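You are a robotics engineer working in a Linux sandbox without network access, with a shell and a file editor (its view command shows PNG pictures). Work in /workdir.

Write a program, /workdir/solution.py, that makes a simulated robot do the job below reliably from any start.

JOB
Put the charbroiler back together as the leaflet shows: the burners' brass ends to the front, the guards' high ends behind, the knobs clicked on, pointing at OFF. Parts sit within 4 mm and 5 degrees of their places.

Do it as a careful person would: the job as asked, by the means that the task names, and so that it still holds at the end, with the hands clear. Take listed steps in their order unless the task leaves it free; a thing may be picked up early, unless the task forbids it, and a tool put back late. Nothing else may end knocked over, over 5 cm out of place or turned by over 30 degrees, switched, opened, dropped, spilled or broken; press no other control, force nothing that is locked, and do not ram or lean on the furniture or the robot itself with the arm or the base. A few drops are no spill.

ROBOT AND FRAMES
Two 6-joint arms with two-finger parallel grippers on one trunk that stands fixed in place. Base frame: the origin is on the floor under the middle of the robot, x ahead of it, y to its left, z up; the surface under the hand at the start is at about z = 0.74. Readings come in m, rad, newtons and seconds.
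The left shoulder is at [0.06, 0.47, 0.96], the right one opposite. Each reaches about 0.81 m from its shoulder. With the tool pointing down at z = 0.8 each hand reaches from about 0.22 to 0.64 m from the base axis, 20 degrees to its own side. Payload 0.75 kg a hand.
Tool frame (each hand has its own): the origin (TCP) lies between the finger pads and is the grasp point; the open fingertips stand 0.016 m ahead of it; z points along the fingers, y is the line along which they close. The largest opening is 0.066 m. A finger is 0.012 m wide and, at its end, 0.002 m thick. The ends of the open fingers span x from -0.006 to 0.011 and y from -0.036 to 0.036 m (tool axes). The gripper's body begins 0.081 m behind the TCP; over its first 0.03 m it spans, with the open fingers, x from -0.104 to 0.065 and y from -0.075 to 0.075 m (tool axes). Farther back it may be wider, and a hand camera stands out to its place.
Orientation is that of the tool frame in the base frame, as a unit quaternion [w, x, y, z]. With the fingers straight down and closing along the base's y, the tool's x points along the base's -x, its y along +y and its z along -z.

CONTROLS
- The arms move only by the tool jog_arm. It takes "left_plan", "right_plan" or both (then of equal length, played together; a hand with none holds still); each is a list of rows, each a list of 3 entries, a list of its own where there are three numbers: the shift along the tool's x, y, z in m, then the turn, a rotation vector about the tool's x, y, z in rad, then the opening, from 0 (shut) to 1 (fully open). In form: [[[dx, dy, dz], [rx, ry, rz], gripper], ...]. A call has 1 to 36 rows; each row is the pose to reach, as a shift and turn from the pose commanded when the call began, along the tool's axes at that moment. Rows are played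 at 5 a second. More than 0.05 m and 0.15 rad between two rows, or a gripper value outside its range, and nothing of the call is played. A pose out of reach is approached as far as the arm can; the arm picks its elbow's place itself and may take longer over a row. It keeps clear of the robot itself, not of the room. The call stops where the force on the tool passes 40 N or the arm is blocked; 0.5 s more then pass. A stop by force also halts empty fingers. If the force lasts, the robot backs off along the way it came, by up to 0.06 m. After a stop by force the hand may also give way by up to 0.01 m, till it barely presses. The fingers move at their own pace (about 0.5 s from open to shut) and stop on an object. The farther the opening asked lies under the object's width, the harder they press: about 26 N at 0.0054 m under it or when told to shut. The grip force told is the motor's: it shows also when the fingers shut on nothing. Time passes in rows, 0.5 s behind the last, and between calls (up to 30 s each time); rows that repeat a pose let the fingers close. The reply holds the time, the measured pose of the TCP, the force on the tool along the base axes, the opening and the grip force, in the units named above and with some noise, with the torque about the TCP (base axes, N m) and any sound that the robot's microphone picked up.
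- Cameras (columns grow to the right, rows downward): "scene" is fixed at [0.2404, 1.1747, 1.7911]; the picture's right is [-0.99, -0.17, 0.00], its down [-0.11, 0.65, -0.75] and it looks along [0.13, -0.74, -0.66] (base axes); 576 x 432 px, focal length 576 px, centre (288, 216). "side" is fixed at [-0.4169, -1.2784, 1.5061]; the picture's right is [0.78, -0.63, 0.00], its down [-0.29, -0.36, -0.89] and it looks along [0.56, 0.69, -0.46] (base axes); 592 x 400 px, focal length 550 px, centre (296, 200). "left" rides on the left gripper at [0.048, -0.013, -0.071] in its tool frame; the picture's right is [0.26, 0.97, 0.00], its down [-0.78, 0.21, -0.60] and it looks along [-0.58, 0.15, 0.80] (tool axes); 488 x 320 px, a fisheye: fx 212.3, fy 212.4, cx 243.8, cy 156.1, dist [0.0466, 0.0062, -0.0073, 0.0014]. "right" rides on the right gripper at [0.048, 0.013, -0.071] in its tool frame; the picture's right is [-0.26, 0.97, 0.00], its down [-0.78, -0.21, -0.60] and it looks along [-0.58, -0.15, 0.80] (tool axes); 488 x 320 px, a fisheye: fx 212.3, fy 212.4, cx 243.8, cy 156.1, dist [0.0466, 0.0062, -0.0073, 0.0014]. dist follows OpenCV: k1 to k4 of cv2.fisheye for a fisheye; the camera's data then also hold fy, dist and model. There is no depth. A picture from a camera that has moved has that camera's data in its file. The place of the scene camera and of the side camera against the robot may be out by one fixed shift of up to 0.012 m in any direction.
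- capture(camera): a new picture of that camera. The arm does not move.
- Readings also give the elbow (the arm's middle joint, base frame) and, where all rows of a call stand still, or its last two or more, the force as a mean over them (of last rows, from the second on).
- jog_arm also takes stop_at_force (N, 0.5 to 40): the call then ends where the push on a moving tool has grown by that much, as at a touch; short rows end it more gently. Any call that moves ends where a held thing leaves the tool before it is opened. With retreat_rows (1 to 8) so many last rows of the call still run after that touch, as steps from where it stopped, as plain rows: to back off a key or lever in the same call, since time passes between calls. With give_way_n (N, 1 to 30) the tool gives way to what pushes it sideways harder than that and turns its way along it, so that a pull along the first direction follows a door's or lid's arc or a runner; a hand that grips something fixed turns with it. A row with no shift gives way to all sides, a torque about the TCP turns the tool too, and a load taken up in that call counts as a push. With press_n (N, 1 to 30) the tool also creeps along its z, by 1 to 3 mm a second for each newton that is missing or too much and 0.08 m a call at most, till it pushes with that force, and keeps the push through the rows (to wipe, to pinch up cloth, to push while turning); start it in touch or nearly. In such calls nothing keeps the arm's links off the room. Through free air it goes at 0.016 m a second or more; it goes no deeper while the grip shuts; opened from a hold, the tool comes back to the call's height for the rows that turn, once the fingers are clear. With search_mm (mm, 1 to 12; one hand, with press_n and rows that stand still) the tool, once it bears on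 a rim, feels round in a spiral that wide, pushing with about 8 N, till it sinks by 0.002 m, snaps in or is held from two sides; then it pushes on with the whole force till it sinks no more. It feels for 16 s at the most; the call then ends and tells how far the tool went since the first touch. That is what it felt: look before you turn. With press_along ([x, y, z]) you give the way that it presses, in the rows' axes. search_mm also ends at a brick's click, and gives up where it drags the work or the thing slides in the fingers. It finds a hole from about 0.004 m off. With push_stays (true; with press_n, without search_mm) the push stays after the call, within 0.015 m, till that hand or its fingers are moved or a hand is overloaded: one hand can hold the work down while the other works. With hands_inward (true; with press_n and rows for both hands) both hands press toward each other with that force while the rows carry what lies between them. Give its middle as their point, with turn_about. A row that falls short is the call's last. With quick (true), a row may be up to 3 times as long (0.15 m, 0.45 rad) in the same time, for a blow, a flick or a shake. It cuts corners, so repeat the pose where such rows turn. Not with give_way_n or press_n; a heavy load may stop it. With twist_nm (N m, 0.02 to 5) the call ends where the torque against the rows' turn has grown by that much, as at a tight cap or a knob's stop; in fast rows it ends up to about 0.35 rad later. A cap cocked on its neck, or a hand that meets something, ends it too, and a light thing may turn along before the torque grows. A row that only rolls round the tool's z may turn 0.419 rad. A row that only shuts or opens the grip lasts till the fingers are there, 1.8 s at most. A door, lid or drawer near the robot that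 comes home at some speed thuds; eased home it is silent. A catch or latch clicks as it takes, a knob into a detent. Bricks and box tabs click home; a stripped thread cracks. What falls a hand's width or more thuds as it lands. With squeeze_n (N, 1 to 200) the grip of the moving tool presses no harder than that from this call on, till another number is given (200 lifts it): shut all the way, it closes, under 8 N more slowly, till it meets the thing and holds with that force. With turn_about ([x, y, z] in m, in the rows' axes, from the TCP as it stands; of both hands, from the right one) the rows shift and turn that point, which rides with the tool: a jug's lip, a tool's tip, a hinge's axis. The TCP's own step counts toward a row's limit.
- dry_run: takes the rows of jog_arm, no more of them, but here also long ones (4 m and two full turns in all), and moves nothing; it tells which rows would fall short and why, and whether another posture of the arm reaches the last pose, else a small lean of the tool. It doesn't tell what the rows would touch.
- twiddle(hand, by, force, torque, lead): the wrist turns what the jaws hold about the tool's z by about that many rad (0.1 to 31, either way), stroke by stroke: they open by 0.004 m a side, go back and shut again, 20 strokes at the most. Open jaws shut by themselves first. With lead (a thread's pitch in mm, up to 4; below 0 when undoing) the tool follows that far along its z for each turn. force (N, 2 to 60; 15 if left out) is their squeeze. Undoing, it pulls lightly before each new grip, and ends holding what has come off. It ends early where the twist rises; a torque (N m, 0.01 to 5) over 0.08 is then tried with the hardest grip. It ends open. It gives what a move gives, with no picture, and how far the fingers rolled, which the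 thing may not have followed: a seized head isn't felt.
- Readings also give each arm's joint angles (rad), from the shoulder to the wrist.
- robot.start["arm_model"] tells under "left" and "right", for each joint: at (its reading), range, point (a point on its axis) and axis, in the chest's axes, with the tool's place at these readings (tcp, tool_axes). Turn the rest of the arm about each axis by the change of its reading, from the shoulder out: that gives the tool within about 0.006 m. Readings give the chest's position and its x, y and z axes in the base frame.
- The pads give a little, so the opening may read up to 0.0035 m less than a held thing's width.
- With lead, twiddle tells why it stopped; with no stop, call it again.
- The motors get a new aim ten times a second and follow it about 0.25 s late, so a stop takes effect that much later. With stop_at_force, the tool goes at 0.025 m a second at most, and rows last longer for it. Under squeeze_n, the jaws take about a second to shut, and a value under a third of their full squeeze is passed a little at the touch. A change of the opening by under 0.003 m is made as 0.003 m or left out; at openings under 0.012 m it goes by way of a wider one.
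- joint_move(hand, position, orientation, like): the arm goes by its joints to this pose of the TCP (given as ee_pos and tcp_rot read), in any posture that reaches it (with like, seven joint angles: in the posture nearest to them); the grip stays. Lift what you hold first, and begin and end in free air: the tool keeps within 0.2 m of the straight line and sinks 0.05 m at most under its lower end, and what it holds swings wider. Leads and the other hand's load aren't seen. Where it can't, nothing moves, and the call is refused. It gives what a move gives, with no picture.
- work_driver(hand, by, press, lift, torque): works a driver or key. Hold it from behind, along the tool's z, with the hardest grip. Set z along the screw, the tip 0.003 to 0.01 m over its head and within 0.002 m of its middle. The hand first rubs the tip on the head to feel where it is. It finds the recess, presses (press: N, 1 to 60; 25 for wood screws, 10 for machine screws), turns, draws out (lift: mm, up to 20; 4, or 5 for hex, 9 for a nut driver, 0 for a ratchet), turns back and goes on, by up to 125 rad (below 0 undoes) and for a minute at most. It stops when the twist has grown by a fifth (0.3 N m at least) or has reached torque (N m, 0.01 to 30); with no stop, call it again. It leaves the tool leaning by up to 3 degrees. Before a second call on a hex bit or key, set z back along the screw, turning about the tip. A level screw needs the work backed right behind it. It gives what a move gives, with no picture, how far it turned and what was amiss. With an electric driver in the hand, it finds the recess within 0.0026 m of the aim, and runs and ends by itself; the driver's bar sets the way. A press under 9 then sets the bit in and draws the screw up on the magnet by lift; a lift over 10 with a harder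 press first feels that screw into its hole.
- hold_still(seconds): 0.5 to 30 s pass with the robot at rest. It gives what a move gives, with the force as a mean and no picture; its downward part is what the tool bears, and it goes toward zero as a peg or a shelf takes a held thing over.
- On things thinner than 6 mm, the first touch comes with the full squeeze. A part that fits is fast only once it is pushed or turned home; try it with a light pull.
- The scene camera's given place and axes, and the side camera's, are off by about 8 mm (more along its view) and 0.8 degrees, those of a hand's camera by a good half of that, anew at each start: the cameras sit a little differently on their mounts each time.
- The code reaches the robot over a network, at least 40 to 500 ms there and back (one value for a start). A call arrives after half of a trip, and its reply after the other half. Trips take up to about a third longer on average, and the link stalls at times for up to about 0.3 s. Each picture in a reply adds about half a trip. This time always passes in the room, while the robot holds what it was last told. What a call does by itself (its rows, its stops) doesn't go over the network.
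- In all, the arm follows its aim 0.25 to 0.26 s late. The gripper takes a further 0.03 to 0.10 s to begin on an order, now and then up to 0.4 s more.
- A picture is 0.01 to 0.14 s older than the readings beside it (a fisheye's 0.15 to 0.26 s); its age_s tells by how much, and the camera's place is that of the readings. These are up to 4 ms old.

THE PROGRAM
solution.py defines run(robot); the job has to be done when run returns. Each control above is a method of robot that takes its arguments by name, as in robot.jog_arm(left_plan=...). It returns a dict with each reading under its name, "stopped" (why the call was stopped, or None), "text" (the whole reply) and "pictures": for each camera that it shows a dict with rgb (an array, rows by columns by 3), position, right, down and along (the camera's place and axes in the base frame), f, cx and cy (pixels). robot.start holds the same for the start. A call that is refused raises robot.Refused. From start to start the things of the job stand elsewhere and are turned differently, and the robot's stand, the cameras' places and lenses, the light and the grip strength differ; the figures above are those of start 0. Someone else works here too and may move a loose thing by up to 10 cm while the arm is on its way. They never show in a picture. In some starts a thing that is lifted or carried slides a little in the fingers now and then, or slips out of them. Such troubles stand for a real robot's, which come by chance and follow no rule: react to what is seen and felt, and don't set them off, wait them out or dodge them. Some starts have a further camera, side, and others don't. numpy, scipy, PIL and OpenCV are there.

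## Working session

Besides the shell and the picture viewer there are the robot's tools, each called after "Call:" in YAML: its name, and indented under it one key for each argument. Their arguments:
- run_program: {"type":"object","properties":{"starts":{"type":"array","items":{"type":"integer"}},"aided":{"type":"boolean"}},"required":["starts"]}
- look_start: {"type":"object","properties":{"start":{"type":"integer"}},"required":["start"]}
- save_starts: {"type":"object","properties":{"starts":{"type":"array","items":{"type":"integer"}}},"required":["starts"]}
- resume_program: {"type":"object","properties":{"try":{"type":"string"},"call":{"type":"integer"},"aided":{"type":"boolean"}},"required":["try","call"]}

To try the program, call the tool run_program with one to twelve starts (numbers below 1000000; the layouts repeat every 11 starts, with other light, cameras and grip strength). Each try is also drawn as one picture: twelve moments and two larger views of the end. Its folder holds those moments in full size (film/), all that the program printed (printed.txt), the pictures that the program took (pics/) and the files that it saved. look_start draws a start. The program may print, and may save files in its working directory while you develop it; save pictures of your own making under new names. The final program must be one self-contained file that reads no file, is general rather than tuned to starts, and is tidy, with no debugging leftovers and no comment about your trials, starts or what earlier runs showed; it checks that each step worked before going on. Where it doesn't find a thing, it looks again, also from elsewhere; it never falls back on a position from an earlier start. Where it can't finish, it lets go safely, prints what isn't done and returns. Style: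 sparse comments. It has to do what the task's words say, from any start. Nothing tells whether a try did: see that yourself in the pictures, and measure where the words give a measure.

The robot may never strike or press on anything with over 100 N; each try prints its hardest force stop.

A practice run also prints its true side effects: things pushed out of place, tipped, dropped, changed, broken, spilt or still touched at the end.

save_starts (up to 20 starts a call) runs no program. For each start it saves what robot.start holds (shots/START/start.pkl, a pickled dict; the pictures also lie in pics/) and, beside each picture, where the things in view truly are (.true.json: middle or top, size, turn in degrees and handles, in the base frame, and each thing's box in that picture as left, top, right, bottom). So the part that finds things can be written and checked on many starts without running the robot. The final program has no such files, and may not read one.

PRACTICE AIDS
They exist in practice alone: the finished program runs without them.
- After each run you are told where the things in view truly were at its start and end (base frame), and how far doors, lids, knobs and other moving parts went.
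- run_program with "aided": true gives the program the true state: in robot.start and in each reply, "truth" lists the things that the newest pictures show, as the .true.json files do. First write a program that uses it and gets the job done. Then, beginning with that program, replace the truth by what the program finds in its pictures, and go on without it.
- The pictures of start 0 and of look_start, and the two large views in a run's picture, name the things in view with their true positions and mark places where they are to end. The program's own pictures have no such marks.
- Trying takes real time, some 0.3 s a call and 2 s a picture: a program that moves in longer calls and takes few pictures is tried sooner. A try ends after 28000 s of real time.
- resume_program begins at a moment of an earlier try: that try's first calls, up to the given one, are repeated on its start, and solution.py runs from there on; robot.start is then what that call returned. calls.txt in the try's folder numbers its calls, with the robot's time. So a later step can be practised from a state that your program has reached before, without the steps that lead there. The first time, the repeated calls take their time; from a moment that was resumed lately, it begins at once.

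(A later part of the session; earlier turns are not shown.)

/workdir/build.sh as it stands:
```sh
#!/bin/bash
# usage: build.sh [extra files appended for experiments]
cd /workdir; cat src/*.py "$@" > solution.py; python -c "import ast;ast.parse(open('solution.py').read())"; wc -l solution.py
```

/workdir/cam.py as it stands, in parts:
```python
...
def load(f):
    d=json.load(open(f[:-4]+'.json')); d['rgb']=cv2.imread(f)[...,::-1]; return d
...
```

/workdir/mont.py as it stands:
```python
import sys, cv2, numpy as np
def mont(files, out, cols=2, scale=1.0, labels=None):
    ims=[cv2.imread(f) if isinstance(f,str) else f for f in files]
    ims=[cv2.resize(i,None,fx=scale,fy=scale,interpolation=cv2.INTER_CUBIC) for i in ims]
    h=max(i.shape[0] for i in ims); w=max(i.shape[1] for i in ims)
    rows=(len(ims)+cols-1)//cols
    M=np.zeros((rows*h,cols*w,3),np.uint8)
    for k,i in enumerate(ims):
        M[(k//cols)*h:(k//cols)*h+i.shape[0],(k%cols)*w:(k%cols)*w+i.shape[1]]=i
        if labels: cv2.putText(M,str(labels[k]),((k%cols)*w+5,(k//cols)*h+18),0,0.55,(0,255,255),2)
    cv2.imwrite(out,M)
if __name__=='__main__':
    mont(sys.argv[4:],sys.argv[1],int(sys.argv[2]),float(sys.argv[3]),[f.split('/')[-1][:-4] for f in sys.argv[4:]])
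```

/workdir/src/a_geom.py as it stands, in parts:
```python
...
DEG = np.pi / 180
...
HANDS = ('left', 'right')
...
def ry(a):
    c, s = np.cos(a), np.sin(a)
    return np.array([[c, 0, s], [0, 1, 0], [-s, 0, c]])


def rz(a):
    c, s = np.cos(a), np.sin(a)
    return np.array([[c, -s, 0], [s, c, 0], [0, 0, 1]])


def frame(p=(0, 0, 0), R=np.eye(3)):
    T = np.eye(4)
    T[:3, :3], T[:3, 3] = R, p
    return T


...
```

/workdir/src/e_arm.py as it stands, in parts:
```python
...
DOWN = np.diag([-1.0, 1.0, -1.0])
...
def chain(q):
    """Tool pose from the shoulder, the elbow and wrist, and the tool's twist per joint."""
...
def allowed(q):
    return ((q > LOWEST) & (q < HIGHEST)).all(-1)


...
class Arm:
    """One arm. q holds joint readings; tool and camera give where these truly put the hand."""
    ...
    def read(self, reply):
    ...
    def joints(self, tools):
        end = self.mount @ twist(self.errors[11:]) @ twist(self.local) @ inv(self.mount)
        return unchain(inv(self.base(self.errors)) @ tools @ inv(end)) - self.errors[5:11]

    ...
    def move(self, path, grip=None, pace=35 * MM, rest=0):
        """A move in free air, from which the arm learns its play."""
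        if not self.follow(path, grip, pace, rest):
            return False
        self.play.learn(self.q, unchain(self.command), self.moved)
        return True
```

Call:
run_program:
  starts: [0]

```text
start 0: the program ran to its end; ended at 131 s after 83 calls; force stops 0; side effects: none; picture: runs/009_start0/film.png
truly, at the start (base frame, m): tube burner middle [0.237, 0.181, 0.752], turned -20.0 degrees; flame radiant middle [0.477, 0.206, 0.753], turned -3.0 degrees; tube burner middle [0.328, 0.224, 0.752], turned -9.0 degrees; flame radiant middle [0.56, 0.234, 0.753], turned 1.0 degrees; tube burner middle [0.406, 0.188, 0.752], turned 3.0 degrees; flame radiant middle [0.652, 0.234, 0.753], turned -169.0 degrees; cast iron grate middle [0.282, -0.463, 0.752], turned 10.0 degrees; cast iron grate middle [0.38, -0.46, 0.752], turned 0.0 degrees; cast iron grate middle [0.472, -0.457, 0.752], turned -2.0 degrees; cast iron grate middle [0.615, -0.456, 0.752], turned 2.0 degrees; cast iron grate middle [0.743, -0.365, 0.752], turned -160.0 degrees; splash guard middle [0.389, 0.393, 0.781], turned -93.0 degrees; splash guard middle [0.561, 0.514, 0.781], turned 57.0 degrees; grease trough middle [0.542, -0.752, 0.76], turned 164.0 degrees; gas knob middle [0.332, -0.68, 0.755], turned -136.0 degrees; gas knob middle [0.392, -0.64, 0.755], turned -90.0 degrees
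truly, at the end (base frame, m): tube burner middle [0.237, 0.181, 0.752], turned -20.0 degrees; flame radiant middle [0.477, 0.206, 0.753], turned -3.0 degrees; tube burner middle [0.328, 0.224, 0.752], turned -9.0 degrees; flame radiant middle [0.56, 0.234, 0.753], turned 1.0 degrees; tube burner middle [0.406, 0.188, 0.752], turned 3.0 degrees; flame radiant middle [0.652, 0.234, 0.753], turned -169.0 degrees; cast iron grate middle [0.282, -0.463, 0.752], turned 10.0 degrees; cast iron grate middle [0.38, -0.46, 0.752], turned 0.0 degrees; cast iron grate middle [0.472, -0.457, 0.752], turned -2.0 degrees; cast iron grate middle [0.615, -0.456, 0.752], turned 2.0 degrees; cast iron grate middle [0.743, -0.365, 0.752], turned -160.0 degrees; splash guard middle [0.389, 0.393, 0.781], turned -93.0 degrees; splash guard middle [0.561, 0.514, 0.781], turned 57.0 degrees; grease trough middle [0.542, -0.752, 0.76], turned 164.0 degrees; gas knob middle [0.332, -0.68, 0.755], turned -136.0 degrees; gas knob middle [0.392, -0.64, 0.755], turned -90.0 degrees
time_s: 129.9
left_ee_pos: [0.2982, 0.4034, 1.0653]
left_tcp_rot: [0.006, 0.0, 1.0, -0.008]
left_wrist_force: [0.5, -0.2, -0.1]
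left_moment: [-0.01, -0.02, 0.04]
left_gripper_width: 0.066
left_gripper_force: 0.1
left_joint angles: [0.262, -0.379, 0.0, 1.936, 0.012, 1.571, 0.262]
left_elbow: [0.0062, 0.4841, 1.2611]
right_ee_pos: [0.4983, -0.1588, 0.9889]
right_tcp_rot: [0.211, -0.001, 0.977, 0.0]
right_wrist_force: [1.6, 1.2, 4.3]
right_moment: [-0.09, 0.2, -0.03]
right_gripper_width: 0.066
right_gripper_force: 0.1
right_joint angles: [0.717, 0.414, 0.0, 1.292, -0.304, 1.126, 0.803]
right_elbow: [0.192, -0.3551, 1.2109]
chest position: [-0.0001, 0.0, 0.96]
chest axes: [[1.0, 0.0, 0.0], [0.0, 1.0, 0.0], [0.0, 0.0, 1.0]]
```

```bash
cd /workdir; ls runs
```

```text
002_start1
003_start0
004_start0
005_start0
008_start1
009_start0
```

```bash
cd /workdir && cat > t.py <<'E'
exec(open('off.py').read())
np.set_printoptions(precision=1, suppress=True, linewidth=200, floatmode='fixed', sign=' ')
log=pickle.load(open('runs/009_start0/log.pkl','rb')); s=np.array([1,1,-1,1,1,1.])
qp=log[0][2]
for tag,c,q,T,r in log:
    raw=np.array(r['right_joint angles'])[[0,1,3,4,5,6]]
    print('%-6s %5.1f'%(tag,r['time_s']),(q-c)*1e3*s,'moved',np.rint((q-qp)*1e3*s).astype(int),'cart',(T[:3,3]-chain(c)[0][:3,3])*1e3, np.rint(r['right_wrist_force']).astype(int)); qp=q
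E
python t.py
```

```text
still    7.3 [-1.7  0.5 -1.0  4.7 16.8 -7.7] moved [ 0  0  0  0  0  0] cart [-2.2 -2.6 -1.9] [-10  -9  -4]
still    8.8 [-1.5  1.3  0.6  4.8 16.7 -7.7] moved [ 0  1  2  0  0  0] cart [-2.0 -2.2 -1.9] [-8 -8 -2]
still   10.2 [-1.3  2.6  2.8  4.8 17.0 -7.7] moved [ 0  1  2  0  0  0] cart [-1.9 -1.9 -1.7] [-8 -7 -2]
still   11.6 [-1.1  2.6  3.0  4.8 16.7 -7.7] moved [ 0  0  0  0  0  0] cart [-1.8 -1.7 -1.6] [-6 -6 -2]
still   13.0 [-1.3  2.8  3.9  4.8 16.8 -7.7] moved [ 0  0  1  0  0  0] cart [-1.6 -1.7 -1.4] [-7 -5 -1]
still   14.4 [-1.3  2.9  4.1  4.8 16.6 -7.7] moved [ 0  0  0  0  0  0] cart [-1.5 -1.6 -1.4] [-5 -5 -2]
still   20.3 [-0.7  4.3  5.6  4.1 14.8 -7.7] moved [ 1  1  2 -1 -2  0] cart [-1.2 -0.9 -1.6] [-3 -3 -1]
still   26.2 [-0.5  5.7  6.1  4.0 14.6 -7.7] moved [ 0  1  1  0  0  0] cart [-1.1 -0.6 -2.0] [-2 -3  0]
zero    27.3 [-0.6  6.4  7.4  4.1 14.9 -7.7] moved [ 0  1  1  0  0  0] cart [-1.0 -0.6 -2.1] [-2 -2  0]
zero    28.4 [-0.3  6.4  7.4  4.2 15.0 -7.7] moved [ 0  0  0  0  0  0] cart [-1.2 -0.4 -2.1] [-2 -2  0]
zero    29.6 [-0.3  6.5  7.3  4.2 15.0 -7.7] moved [ 0  0  0  0  0  0] cart [-1.2 -0.4 -2.2] [-2 -2  0]
zero    30.7 [ 0.4  7.3  7.7  3.7 15.2 -5.7] moved [ 1  1  0 -1  0  2] cart [-1.2 -0.4 -2.3] [-3 -2  0]
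zero    31.8 [ 0.5  7.5  7.7  3.7 15.1 -5.7] moved [ 0  0  0  0  0  0] cart [-1.2 -0.3 -2.4] [-3 -2  0]
zero    33.0 [ 0.4  7.6  7.7  3.7 15.0 -5.7] moved [ 0  0  0  0  0  0] cart [-1.1 -0.3 -2.5] [-2 -1  0]
zero    34.1 [ 0.4  7.7  7.7  3.7 15.0 -5.7] moved [ 0  0  0  0  0  0] cart [-1.1 -0.3 -2.6] [-2 -2  0]
zero    35.2 [ 0.5  7.8  7.7  3.7 14.9 -5.7] moved [ 0  0  0  0  0  0] cart [-1.1 -0.2 -2.6] [-2 -2  1]
big     36.3 [-3.3 -2.1 -5.5 -1.8  6.1 -9.7] moved [ 56  50  47  54  51  56] cart [-0.2 -3.3 -1.0] [-10 -11  -6]
one     37.5 [-2.4  0.3 -1.2  0.1  8.1 -8.7] moved [ 2  3  5  3  3  2] cart [-0.5 -2.4 -0.9] [-10 -11  -5]
one     38.6 [-0.2  0.0 -0.7 -1.1  7.2 -6.7] moved [ 3  1  2  0  0  3] cart [-0.8 -1.6 -0.6] [-5 -6 -1]
one     39.7 [-0.6  0.6 -0.8 -2.0  7.6 -7.7] moved [ 1  2  1  0  1  0] cart [-0.5 -1.6 -0.9] [-10 -11  -6]
one     40.9 [-1.6  0.6 -0.1 -3.0  6.8 -8.7] moved [ 0  1  2  0  0  0] cart [ 0.1 -2.0 -0.6] [-10 -11  -4]
one     42.1 [ 0.0 -0.2 -0.0 -2.1  9.7 -5.7] moved [ 3  0  1  2  4  4] cart [-0.8 -1.7 -0.3] [ -9 -11  -5]
one     43.2 [-0.3  3.1  4.5 -2.8 12.0 -6.7] moved [ 1  4  5  0  3  0] cart [-0.5 -1.5 -0.7] [-10 -11  -4]
one     44.4 [-1.1  2.1  3.6 -3.8 10.9 -7.7] moved [ 0  0  0  0  0  0] cart [-0.0 -1.9 -0.3] [ -9 -10  -5]
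one     45.5 [-1.0  2.3  4.0  1.9  9.9 -8.7] moved [ 1  1  1  7  0  0] cart [-0.6 -1.1 -0.4] [-7 -7 -3]
one     46.6 [-1.9  1.3  3.1  0.9  8.8 -9.7] moved [ 0  0  0  0  0  0] cart [-0.1 -1.5  0.0] [-8 -8 -2]
one     47.7 [ -2.7   0.3   2.2  -0.0   7.7 -10.7] moved [ 0  0  0  0  0  0] cart [ 0.4 -1.9  0.3] [-6 -6 -1]
one     48.8 [-1.7 -0.7  1.2 -1.0  6.8 -8.7] moved [ 2  0  0  0  0  3] cart [ 0.0 -1.7  0.6] [-3 -5  0]
one     50.0 [ 0.1 -0.9  1.4 -2.0  6.0 -7.7] moved [ 3  1  1  0  0  2] cart [-0.4 -1.0  0.7] [-4 -5  0]
one     51.1 [-0.8 -1.4  0.7 -3.0  5.0 -8.7] moved [ 0  1  0  0  0  0] cart [ 0.1 -1.5  0.9] [-4 -5  0]
one     52.2 [ 1.6  3.7  3.8 -4.2 10.9  0.3] moved [  3   6   4   0   7  10] cart [-0.7 -1.0 -1.0] [-10 -12  -6]
one     53.4 [ 0.7  3.4  4.4 -5.3 11.5 -0.7] moved [ 0  1  2  0  2  0] cart [-0.1 -1.3 -0.5] [-6 -8 -3]
one     54.5 [ 1.5  2.8  4.8 -5.9 10.8 -1.7] moved [ 2  0  1  0  0  0] cart [-0.4 -1.0 -0.1] [-6 -8 -2]
back    55.6 [ 4.2  5.7  7.9 -1.0 13.8  1.3] moved [ 0  0  0  2  0  0] cart [-1.9  0.8 -1.0] [-9 -9 -4]
back    56.7 [  4.2   9.5  12.5   2.0  16.7   2.3] moved [-3  1  2  0  0 -2] cart [-1.9  1.6 -1.9] [-4 -5 -1]
back    57.8 [  2.2  12.7  15.4   5.0  19.8   0.3] moved [-5  0  0  0  0 -5] cart [-1.5  1.2 -3.0] [-3 -2 -1]
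back    59.0 [  2.5  15.8  18.3   3.8  18.8   3.3] moved [-3  0  0 -4 -4  0] cart [-0.8  1.7 -3.6] [ 4  5  4]
back    60.1 [ 2.7 18.0 10.8  5.2 11.7 -1.7] moved [ -3  -1 -10  -2 -10  -8] cart [-1.1  2.3 -6.9] [ 7  8  5]
back    61.3 [  4.2  21.3  13.7   5.0  14.7   1.3] moved [-1  0  0 -3  0  0] cart [-1.4  2.9 -7.9] [ 4  4  1]
back    62.4 [  3.1  24.2  13.6   1.0  13.8   0.3] moved [-4  0 -3 -7 -4 -4] cart [-0.3  2.2 -9.3] [ 8  9  4]
back    63.5 [  2.4  27.0  14.8   3.7  16.7   0.3] moved [-4  0 -2  0  0 -3] cart [ -0.3   2.0 -10.7] [ 6  8  3]
back    64.6 [  4.0  30.0  13.0   4.9  12.6   3.3] moved [-1  0 -5 -2 -7  0] cart [ -0.7   3.4 -12.8] [ 8  9  4]
back    65.7 [  2.6  32.7  15.9   8.1  15.8   2.3] moved [-4  0  0  0  0 -4] cart [ -0.7   3.3 -13.6] [ 8  9  4]
back    66.9 [  5.0  35.5  16.8   0.9  14.0   0.3] moved [ -1   0  -2 -10  -5  -5] cart [ -0.1   3.7 -14.3] [ 6  6  1]
back    68.0 [ 3.7 37.7 20.1  3.8 18.6 -0.7] moved [-4 -1  0  0  2 -4] cart [  0.1   3.5 -14.7] [ 5  5 -1]
back    69.1 [  4.3  40.6  15.9   1.0  14.9   2.3] moved [-2  0 -7 -6 -7  0] cart [  0.2   3.4 -17.4] [ 11  12   5]
back    70.2 [  3.4  43.2  17.9   4.0  18.0   2.3] moved [-4  0 -1  0  0 -3] cart [ -0.0   3.4 -18.4] [ 10  11   4]
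back    71.4 [  1.6  45.1  20.3   7.2  21.1   0.3] moved [-5 -1 -1  0  0 -5] cart [  0.2   3.0 -19.1] [ 8  8  1]
back    72.5 [ 4.0 45.6 17.7  1.9 17.0 -3.7] moved [-1 -3 -6 -8 -7 -7] cart [  0.4   3.5 -19.7] [ 12  12   4]
back    73.6 [ 2.0 46.7 20.0  4.9 19.7 -4.7] moved [-5 -2 -1  0  0 -4] cart [  0.9   3.1 -19.8] [ 10  10   2]
back    74.8 [ 3.4 42.1 13.3  6.1 14.1 -1.7] moved [ -2  -8 -10  -2  -9   0] cart [ -0.3   3.7 -19.5] [ 12  13   5]
back    75.9 [ 2.4 44.9 16.4  9.1 17.1 -0.7] moved [-4  0  0  0  0 -2] cart [ -0.1   3.7 -20.2] [ 7  7  1]
back    77.0 [  4.5  45.7  16.0   3.0  16.7   2.3] moved [-1 -2 -3 -9 -3  0] cart [  0.1   4.0 -20.4] [ 8  8  1]
back    78.2 [  3.3  45.6  18.5   5.1  19.7   2.3] moved [-4 -3  0 -1  0 -3] cart [  0.3   3.7 -19.9] [ 10  10   2]
back    79.3 [ 4.9 42.5 11.5  1.3 12.2 -1.7] moved [ -1  -6 -10  -7 -11  -7] cart [ -0.1   3.9 -19.9] [ 13  12   3]
back    80.4 [ 2.3 44.8 14.6  5.1 16.5 -2.7] moved [-6 -1  0  1  1 -4] cart [  0.7   3.3 -20.7] [ 7  7  0]
back    81.6 [ 4.1 43.3 14.3  6.9 12.7 -0.7] moved [-1 -5 -3 -1 -7 -1] cart [  0.2   4.7 -19.6] [ 12  12   4]
twenty  82.8 [  4.8  42.4  12.3   6.1  13.6   5.3] moved [-19 -21 -22 -21 -19 -14] cart [ -0.1   4.7 -19.8] [ 13  11   4]
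twenty  84.0 [ 2.6 43.1 14.1  8.0 12.9 -2.7] moved [-22 -19 -18 -18 -21 -28] cart [  1.0   4.3 -19.5] [ 7  5  0]
twenty  85.1 [  6.1  44.9  18.3   2.0  19.2   5.3] moved [-16 -18 -16 -26 -14 -12] cart [  0.7   4.8 -19.1] [ 12  10   4]
twenty  86.3 [  3.1  39.7  11.9   9.9  13.8   2.3] moved [-23 -25 -26 -12 -25 -23] cart [  0.8   4.5 -18.7] [ 12   8   5]
twenty  87.5 [ 2.4 40.5 12.7  9.1 12.0 -0.7] moved [-21 -19 -19 -21 -22 -23] cart [  1.6   4.4 -18.6] [ 13   9   5]
twenty  88.9 [ 2.8 39.1 12.2  7.8 12.8 -3.7] moved [-20 -21 -21 -21 -19 -23] cart [  1.8   4.2 -17.9] [ 7  6  0]
slow    91.2 [ -1.3  18.1  -4.3  -0.1   6.9 -10.7] moved [16 -1  3 12 14 13] cart [  0.5  -0.9 -12.0] [-5 -4 -6]
slow    93.5 [-0.3 -1.8 -9.3 -4.1  0.7 -2.7] moved [ 21   0  15  16  14  28] cart [-0.7 -1.8 -2.4] [-9 -8 -6]
slow    95.9 [-3.0 -2.4 -2.7  4.0  6.9 -5.7] moved [ 17  19  27  28  26  17] cart [-0.9 -2.1 -0.6] [-10  -8  -5]
slow    98.2 [-3.4 -3.4 -7.0  3.1  3.8 -9.7] moved [ 20  19  16  19  17  16] cart [-0.9 -2.5 -1.1] [-11  -9  -5]
slow   100.5 [ 0.5 -0.8 -4.3 -3.2  4.7 -5.7] moved [ 24  23  23  14  21  24] cart [-0.8 -1.5 -1.3] [-11  -9  -5]
slow   102.8 [ 1.7 -0.8 -3.6  2.9  8.0  0.3] moved [ 21  20  21  26  23  26] cart [-2.4 -0.5 -1.6] [-10 -10  -4]
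dither 106.3 [ 1.7 15.9  1.7 -0.8 12.8  0.3] moved [  4  21   9   0   9   4] cart [-1.1 -0.1 -8.8] [ 1  0  0]
dither 109.9 [-1.0 19.5  3.1  3.9  4.7 -5.7] moved [ 1  8  5  9 -4 -2] cart [  0.7   0.8 -10.0] [ 8  7  4]
dither 113.4 [ 0.2 20.8  5.6  2.0 11.0 -2.7] moved [  5   5   6   2  10   7] cart [ -0.1   0.4 -10.1] [-2 -2 -3]
dither 116.9 [ 1.1 18.0  2.5  2.0 12.0 -0.7] moved [-3 -7 -7 -4 -3 -2] cart [-1.0  0.2 -9.8] [ 0  0  0]
dither 120.4 [-0.4 15.3  2.0  3.7 10.9 -6.7] moved [ -6  -7  -4  -2  -5 -10] cart [-0.6 -0.3 -8.4] [ 0  0  0]
dither 123.9 [ 2.7 16.5  3.3  1.2 10.9 -0.7] moved [-1 -3 -3 -7 -4  2] cart [-1.2  1.1 -8.7] [ 0  1  0]
joint  125.3 [-3.6 48.0  8.4  8.6  8.5 -6.2] moved [   0  -68 -175   -5  -73   24] cart [  2.2   1.4 -23.0] [ 11  10   2]
after  126.4 [-2.9 46.2  3.8  8.1  6.2 -6.2] moved [ 1 -2 -5  0 -2  0] cart [  1.9   1.2 -23.5] [ 11  10   3]
joint  127.6 [ 0.7 14.0  2.0  8.2  6.0 -5.6] moved [-11   0 -19  -1 -52   2] cart [-1.3  1.3 -7.5] [ 4  5  4]
after  128.7 [ 0.7 13.7 -1.4  8.1  3.7 -5.6] moved [ 0  0 -3  0 -2  0] cart [-1.4  1.2 -8.4] [ 4  4  4]
joint  129.9 [ 0.7  2.6  3.2 10.1  7.5 -6.7] moved [-14  24  -7   0 -45   0] cart [-1.7  1.2 -1.1] [ 2  1  4]
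after  131.0 [ 0.5  2.9  1.6  9.1  5.8 -6.7] moved [ 0  0 -2 -1 -2  0] cart [-1.7  0.9 -1.8] [ 1  1  4]
```

```bash
cd /workdir
cat > dev/e4.py <<'E'


import pickle
np.set_printoptions(precision=1, suppress=True, linewidth=200)
def pose(arm, x, y, z, yaw, pitch):
    return frame((x, y * arm.side, z), rz(yaw * DEG * arm.side) @ ry(-pitch * DEG) @ DOWN)
VIEWS = [(.33, .14, 1.06, -50, 0), (.44, .10, 1.08, 0, 10), (.30, .20, 1.06, -20, -10), (.36, .36, 1.08, -95, 5), (.56, .34, 1.08, 0, 15), (.42, .38, 1.08, 0, 0), (.28, .40, 1.08, 0, -15), (.30, .62, 1.08, 0, -5), (.48, .62, 1.08, 0, 10), (.26, .50, 1.08, 0, 0)]
def run(robot):
    log = []; arms = [Arm(robot, h) for h in HANDS]
    for a in arms: log.append((a.hand, a.q, robot.start['pictures'][a.hand]))
    for a in arms: a.move([a.joints(pose(a, *VIEWS[-1]))])
    for c in ('scene', 'side'):
        if c in robot.start['pictures']: log.append((c, None, robot.capture(camera=c)['pictures'][c]))
    for a in arms:
        for v in VIEWS:
            q = a.joints(pose(a, *v)); ok = a.move([q], rest=1)
            if not (ok and allowed(q)): print(a.hand, v, allowed(q), ok)
            if v is not VIEWS[-1]: log.append((a.hand, a.q, robot.capture(camera=a.hand)['pictures'][a.hand]))
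    pickle.dump(({k: v for k, v in robot.start.items()}, log), open('log.pkl', 'wb'))
E
./build.sh dev/e4.py
```

```text
810 solution.py
```

Call:
run_program:
  starts: [2,3]

```text
start 2: the program ran to its end; ended at 65 s after 42 calls; force stops 0; side effects: none; picture: runs/010_start2/film.png
truly, at the start (base frame, m): tube burner middle [0.272, 0.256, 0.752], turned 3.0 degrees; flame radiant middle [0.53, 0.305, 0.753], turned 0.0 degrees; tube burner middle [0.367, 0.326, 0.752], turned 20.0 degrees; flame radiant middle [0.615, 0.333, 0.753], turned 5.0 degrees; tube burner middle [0.46, 0.319, 0.752], turned 3.0 degrees; flame radiant middle [0.692, 0.31, 0.753], turned 0.0 degrees; cast iron grate middle [0.33, -0.361, 0.752], turned 2.0 degrees; cast iron grate middle [0.431, -0.349, 0.752], turned -5.0 degrees; cast iron grate middle [0.529, -0.345, 0.752], turned 1.0 degrees; cast iron grate middle [0.628, -0.352, 0.752], turned -5.0 degrees; cast iron grate middle [0.762, -0.427, 0.752], turned 26.0 degrees; splash guard middle [0.468, 0.497, 0.781], turned -85.0 degrees; splash guard middle [0.473, 0.629, 0.781], turned 111.0 degrees; grease trough middle [0.663, -0.637, 0.76], turned -1.0 degrees; gas knob middle [0.323, -0.551, 0.755], turned -104.0 degrees; gas knob middle [0.456, -0.526, 0.755], turned -109.0 degrees
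truly, at the end (base frame, m): tube burner middle [0.272, 0.256, 0.752], turned 3.0 degrees; flame radiant middle [0.53, 0.305, 0.753], turned 0.0 degrees; tube burner middle [0.367, 0.326, 0.752], turned 20.0 degrees; flame radiant middle [0.615, 0.333, 0.753], turned 5.0 degrees; tube burner middle [0.46, 0.319, 0.752], turned 3.0 degrees; flame radiant middle [0.692, 0.31, 0.753], turned 0.0 degrees; cast iron grate middle [0.33, -0.361, 0.752], turned 2.0 degrees; cast iron grate middle [0.431, -0.349, 0.752], turned -5.0 degrees; cast iron grate middle [0.529, -0.345, 0.752], turned 1.0 degrees; cast iron grate middle [0.628, -0.352, 0.752], turned -5.0 degrees; cast iron grate middle [0.762, -0.427, 0.752], turned 26.0 degrees; splash guard middle [0.468, 0.497, 0.781], turned -85.0 degrees; splash guard middle [0.473, 0.629, 0.781], turned 111.0 degrees; grease trough middle [0.663, -0.637, 0.76], turned -1.0 degrees; gas knob middle [0.323, -0.551, 0.755], turned -104.0 degrees; gas knob middle [0.456, -0.526, 0.755], turned -109.0 degrees

start 3: the program ran to its end; ended at 62 s after 42 calls; force stops 0; side effects: none; picture: runs/010_start3/film.png
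truly, at the start (base frame, m): tube burner middle [0.25, 0.279, 0.752], turned 4.0 degrees; flame radiant middle [0.479, 0.31, 0.753], turned -4.0 degrees; tube burner middle [0.338, 0.29, 0.752], turned 7.0 degrees; flame radiant middle [0.562, 0.313, 0.753], turned 3.0 degrees; tube burner middle [0.4, 0.328, 0.752], turned -5.0 degrees; flame radiant middle [0.7, 0.314, 0.753], turned -170.0 degrees; cast iron grate middle [0.246, -0.357, 0.752], turned 9.0 degrees; cast iron grate middle [0.382, -0.367, 0.752], turned 5.0 degrees; cast iron grate middle [0.475, -0.338, 0.752], turned 1.0 degrees; cast iron grate middle [0.586, -0.339, 0.752], turned -2.0 degrees; cast iron grate middle [0.75, -0.237, 0.752], turned -178.0 degrees; splash guard middle [0.456, 0.466, 0.781], turned -92.0 degrees; splash guard middle [0.403, 0.566, 0.781], turned -107.0 degrees; grease trough middle [0.67, -0.588, 0.76], turned -28.0 degrees; gas knob middle [0.287, -0.523, 0.755], turned 56.0 degrees; gas knob middle [0.362, -0.54, 0.755], turned -63.0 degrees
truly, at the end (base frame, m): tube burner middle [0.25, 0.279, 0.752], turned 4.0 degrees; flame radiant middle [0.479, 0.31, 0.753], turned -4.0 degrees; tube burner middle [0.338, 0.29, 0.752], turned 7.0 degrees; flame radiant middle [0.562, 0.313, 0.753], turned 3.0 degrees; tube burner middle [0.4, 0.328, 0.752], turned -5.0 degrees; flame radiant middle [0.7, 0.314, 0.753], turned -170.0 degrees; cast iron grate middle [0.246, -0.357, 0.752], turned 9.0 degrees; cast iron grate middle [0.382, -0.367, 0.752], turned 5.0 degrees; cast iron grate middle [0.475, -0.338, 0.752], turned 1.0 degrees; cast iron grate middle [0.586, -0.339, 0.752], turned -2.0 degrees; cast iron grate middle [0.75, -0.237, 0.752], turned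 -178.0 degrees; splash guard middle [0.456, 0.466, 0.781], turned -92.0 degrees; splash guard middle [0.403, 0.566, 0.781], turned -107.0 degrees; grease trough middle [0.67, -0.588, 0.76], turned -28.0 degrees; gas knob middle [0.287, -0.523, 0.755], turned 56.0 degrees; gas knob middle [0.362, -0.54, 0.755], turned -63.0 degrees
```

```bash
cd /workdir; ls runs; d=$(ls -d runs/*_start2 | tail -1); python mont.py view/a.png 5 0.8 $(ls $d/pics/*_left.png | tail -9) $(ls $d/pics/*_scene.png | tail -1) $(ls $d/pics/*_right.png | tail -9) $(ls $d/pics/*_side.png | tail -1)
```

```text
002_start1
003_start0
004_start0
005_start0
008_start1
009_start0
010_start2
010_start3
```

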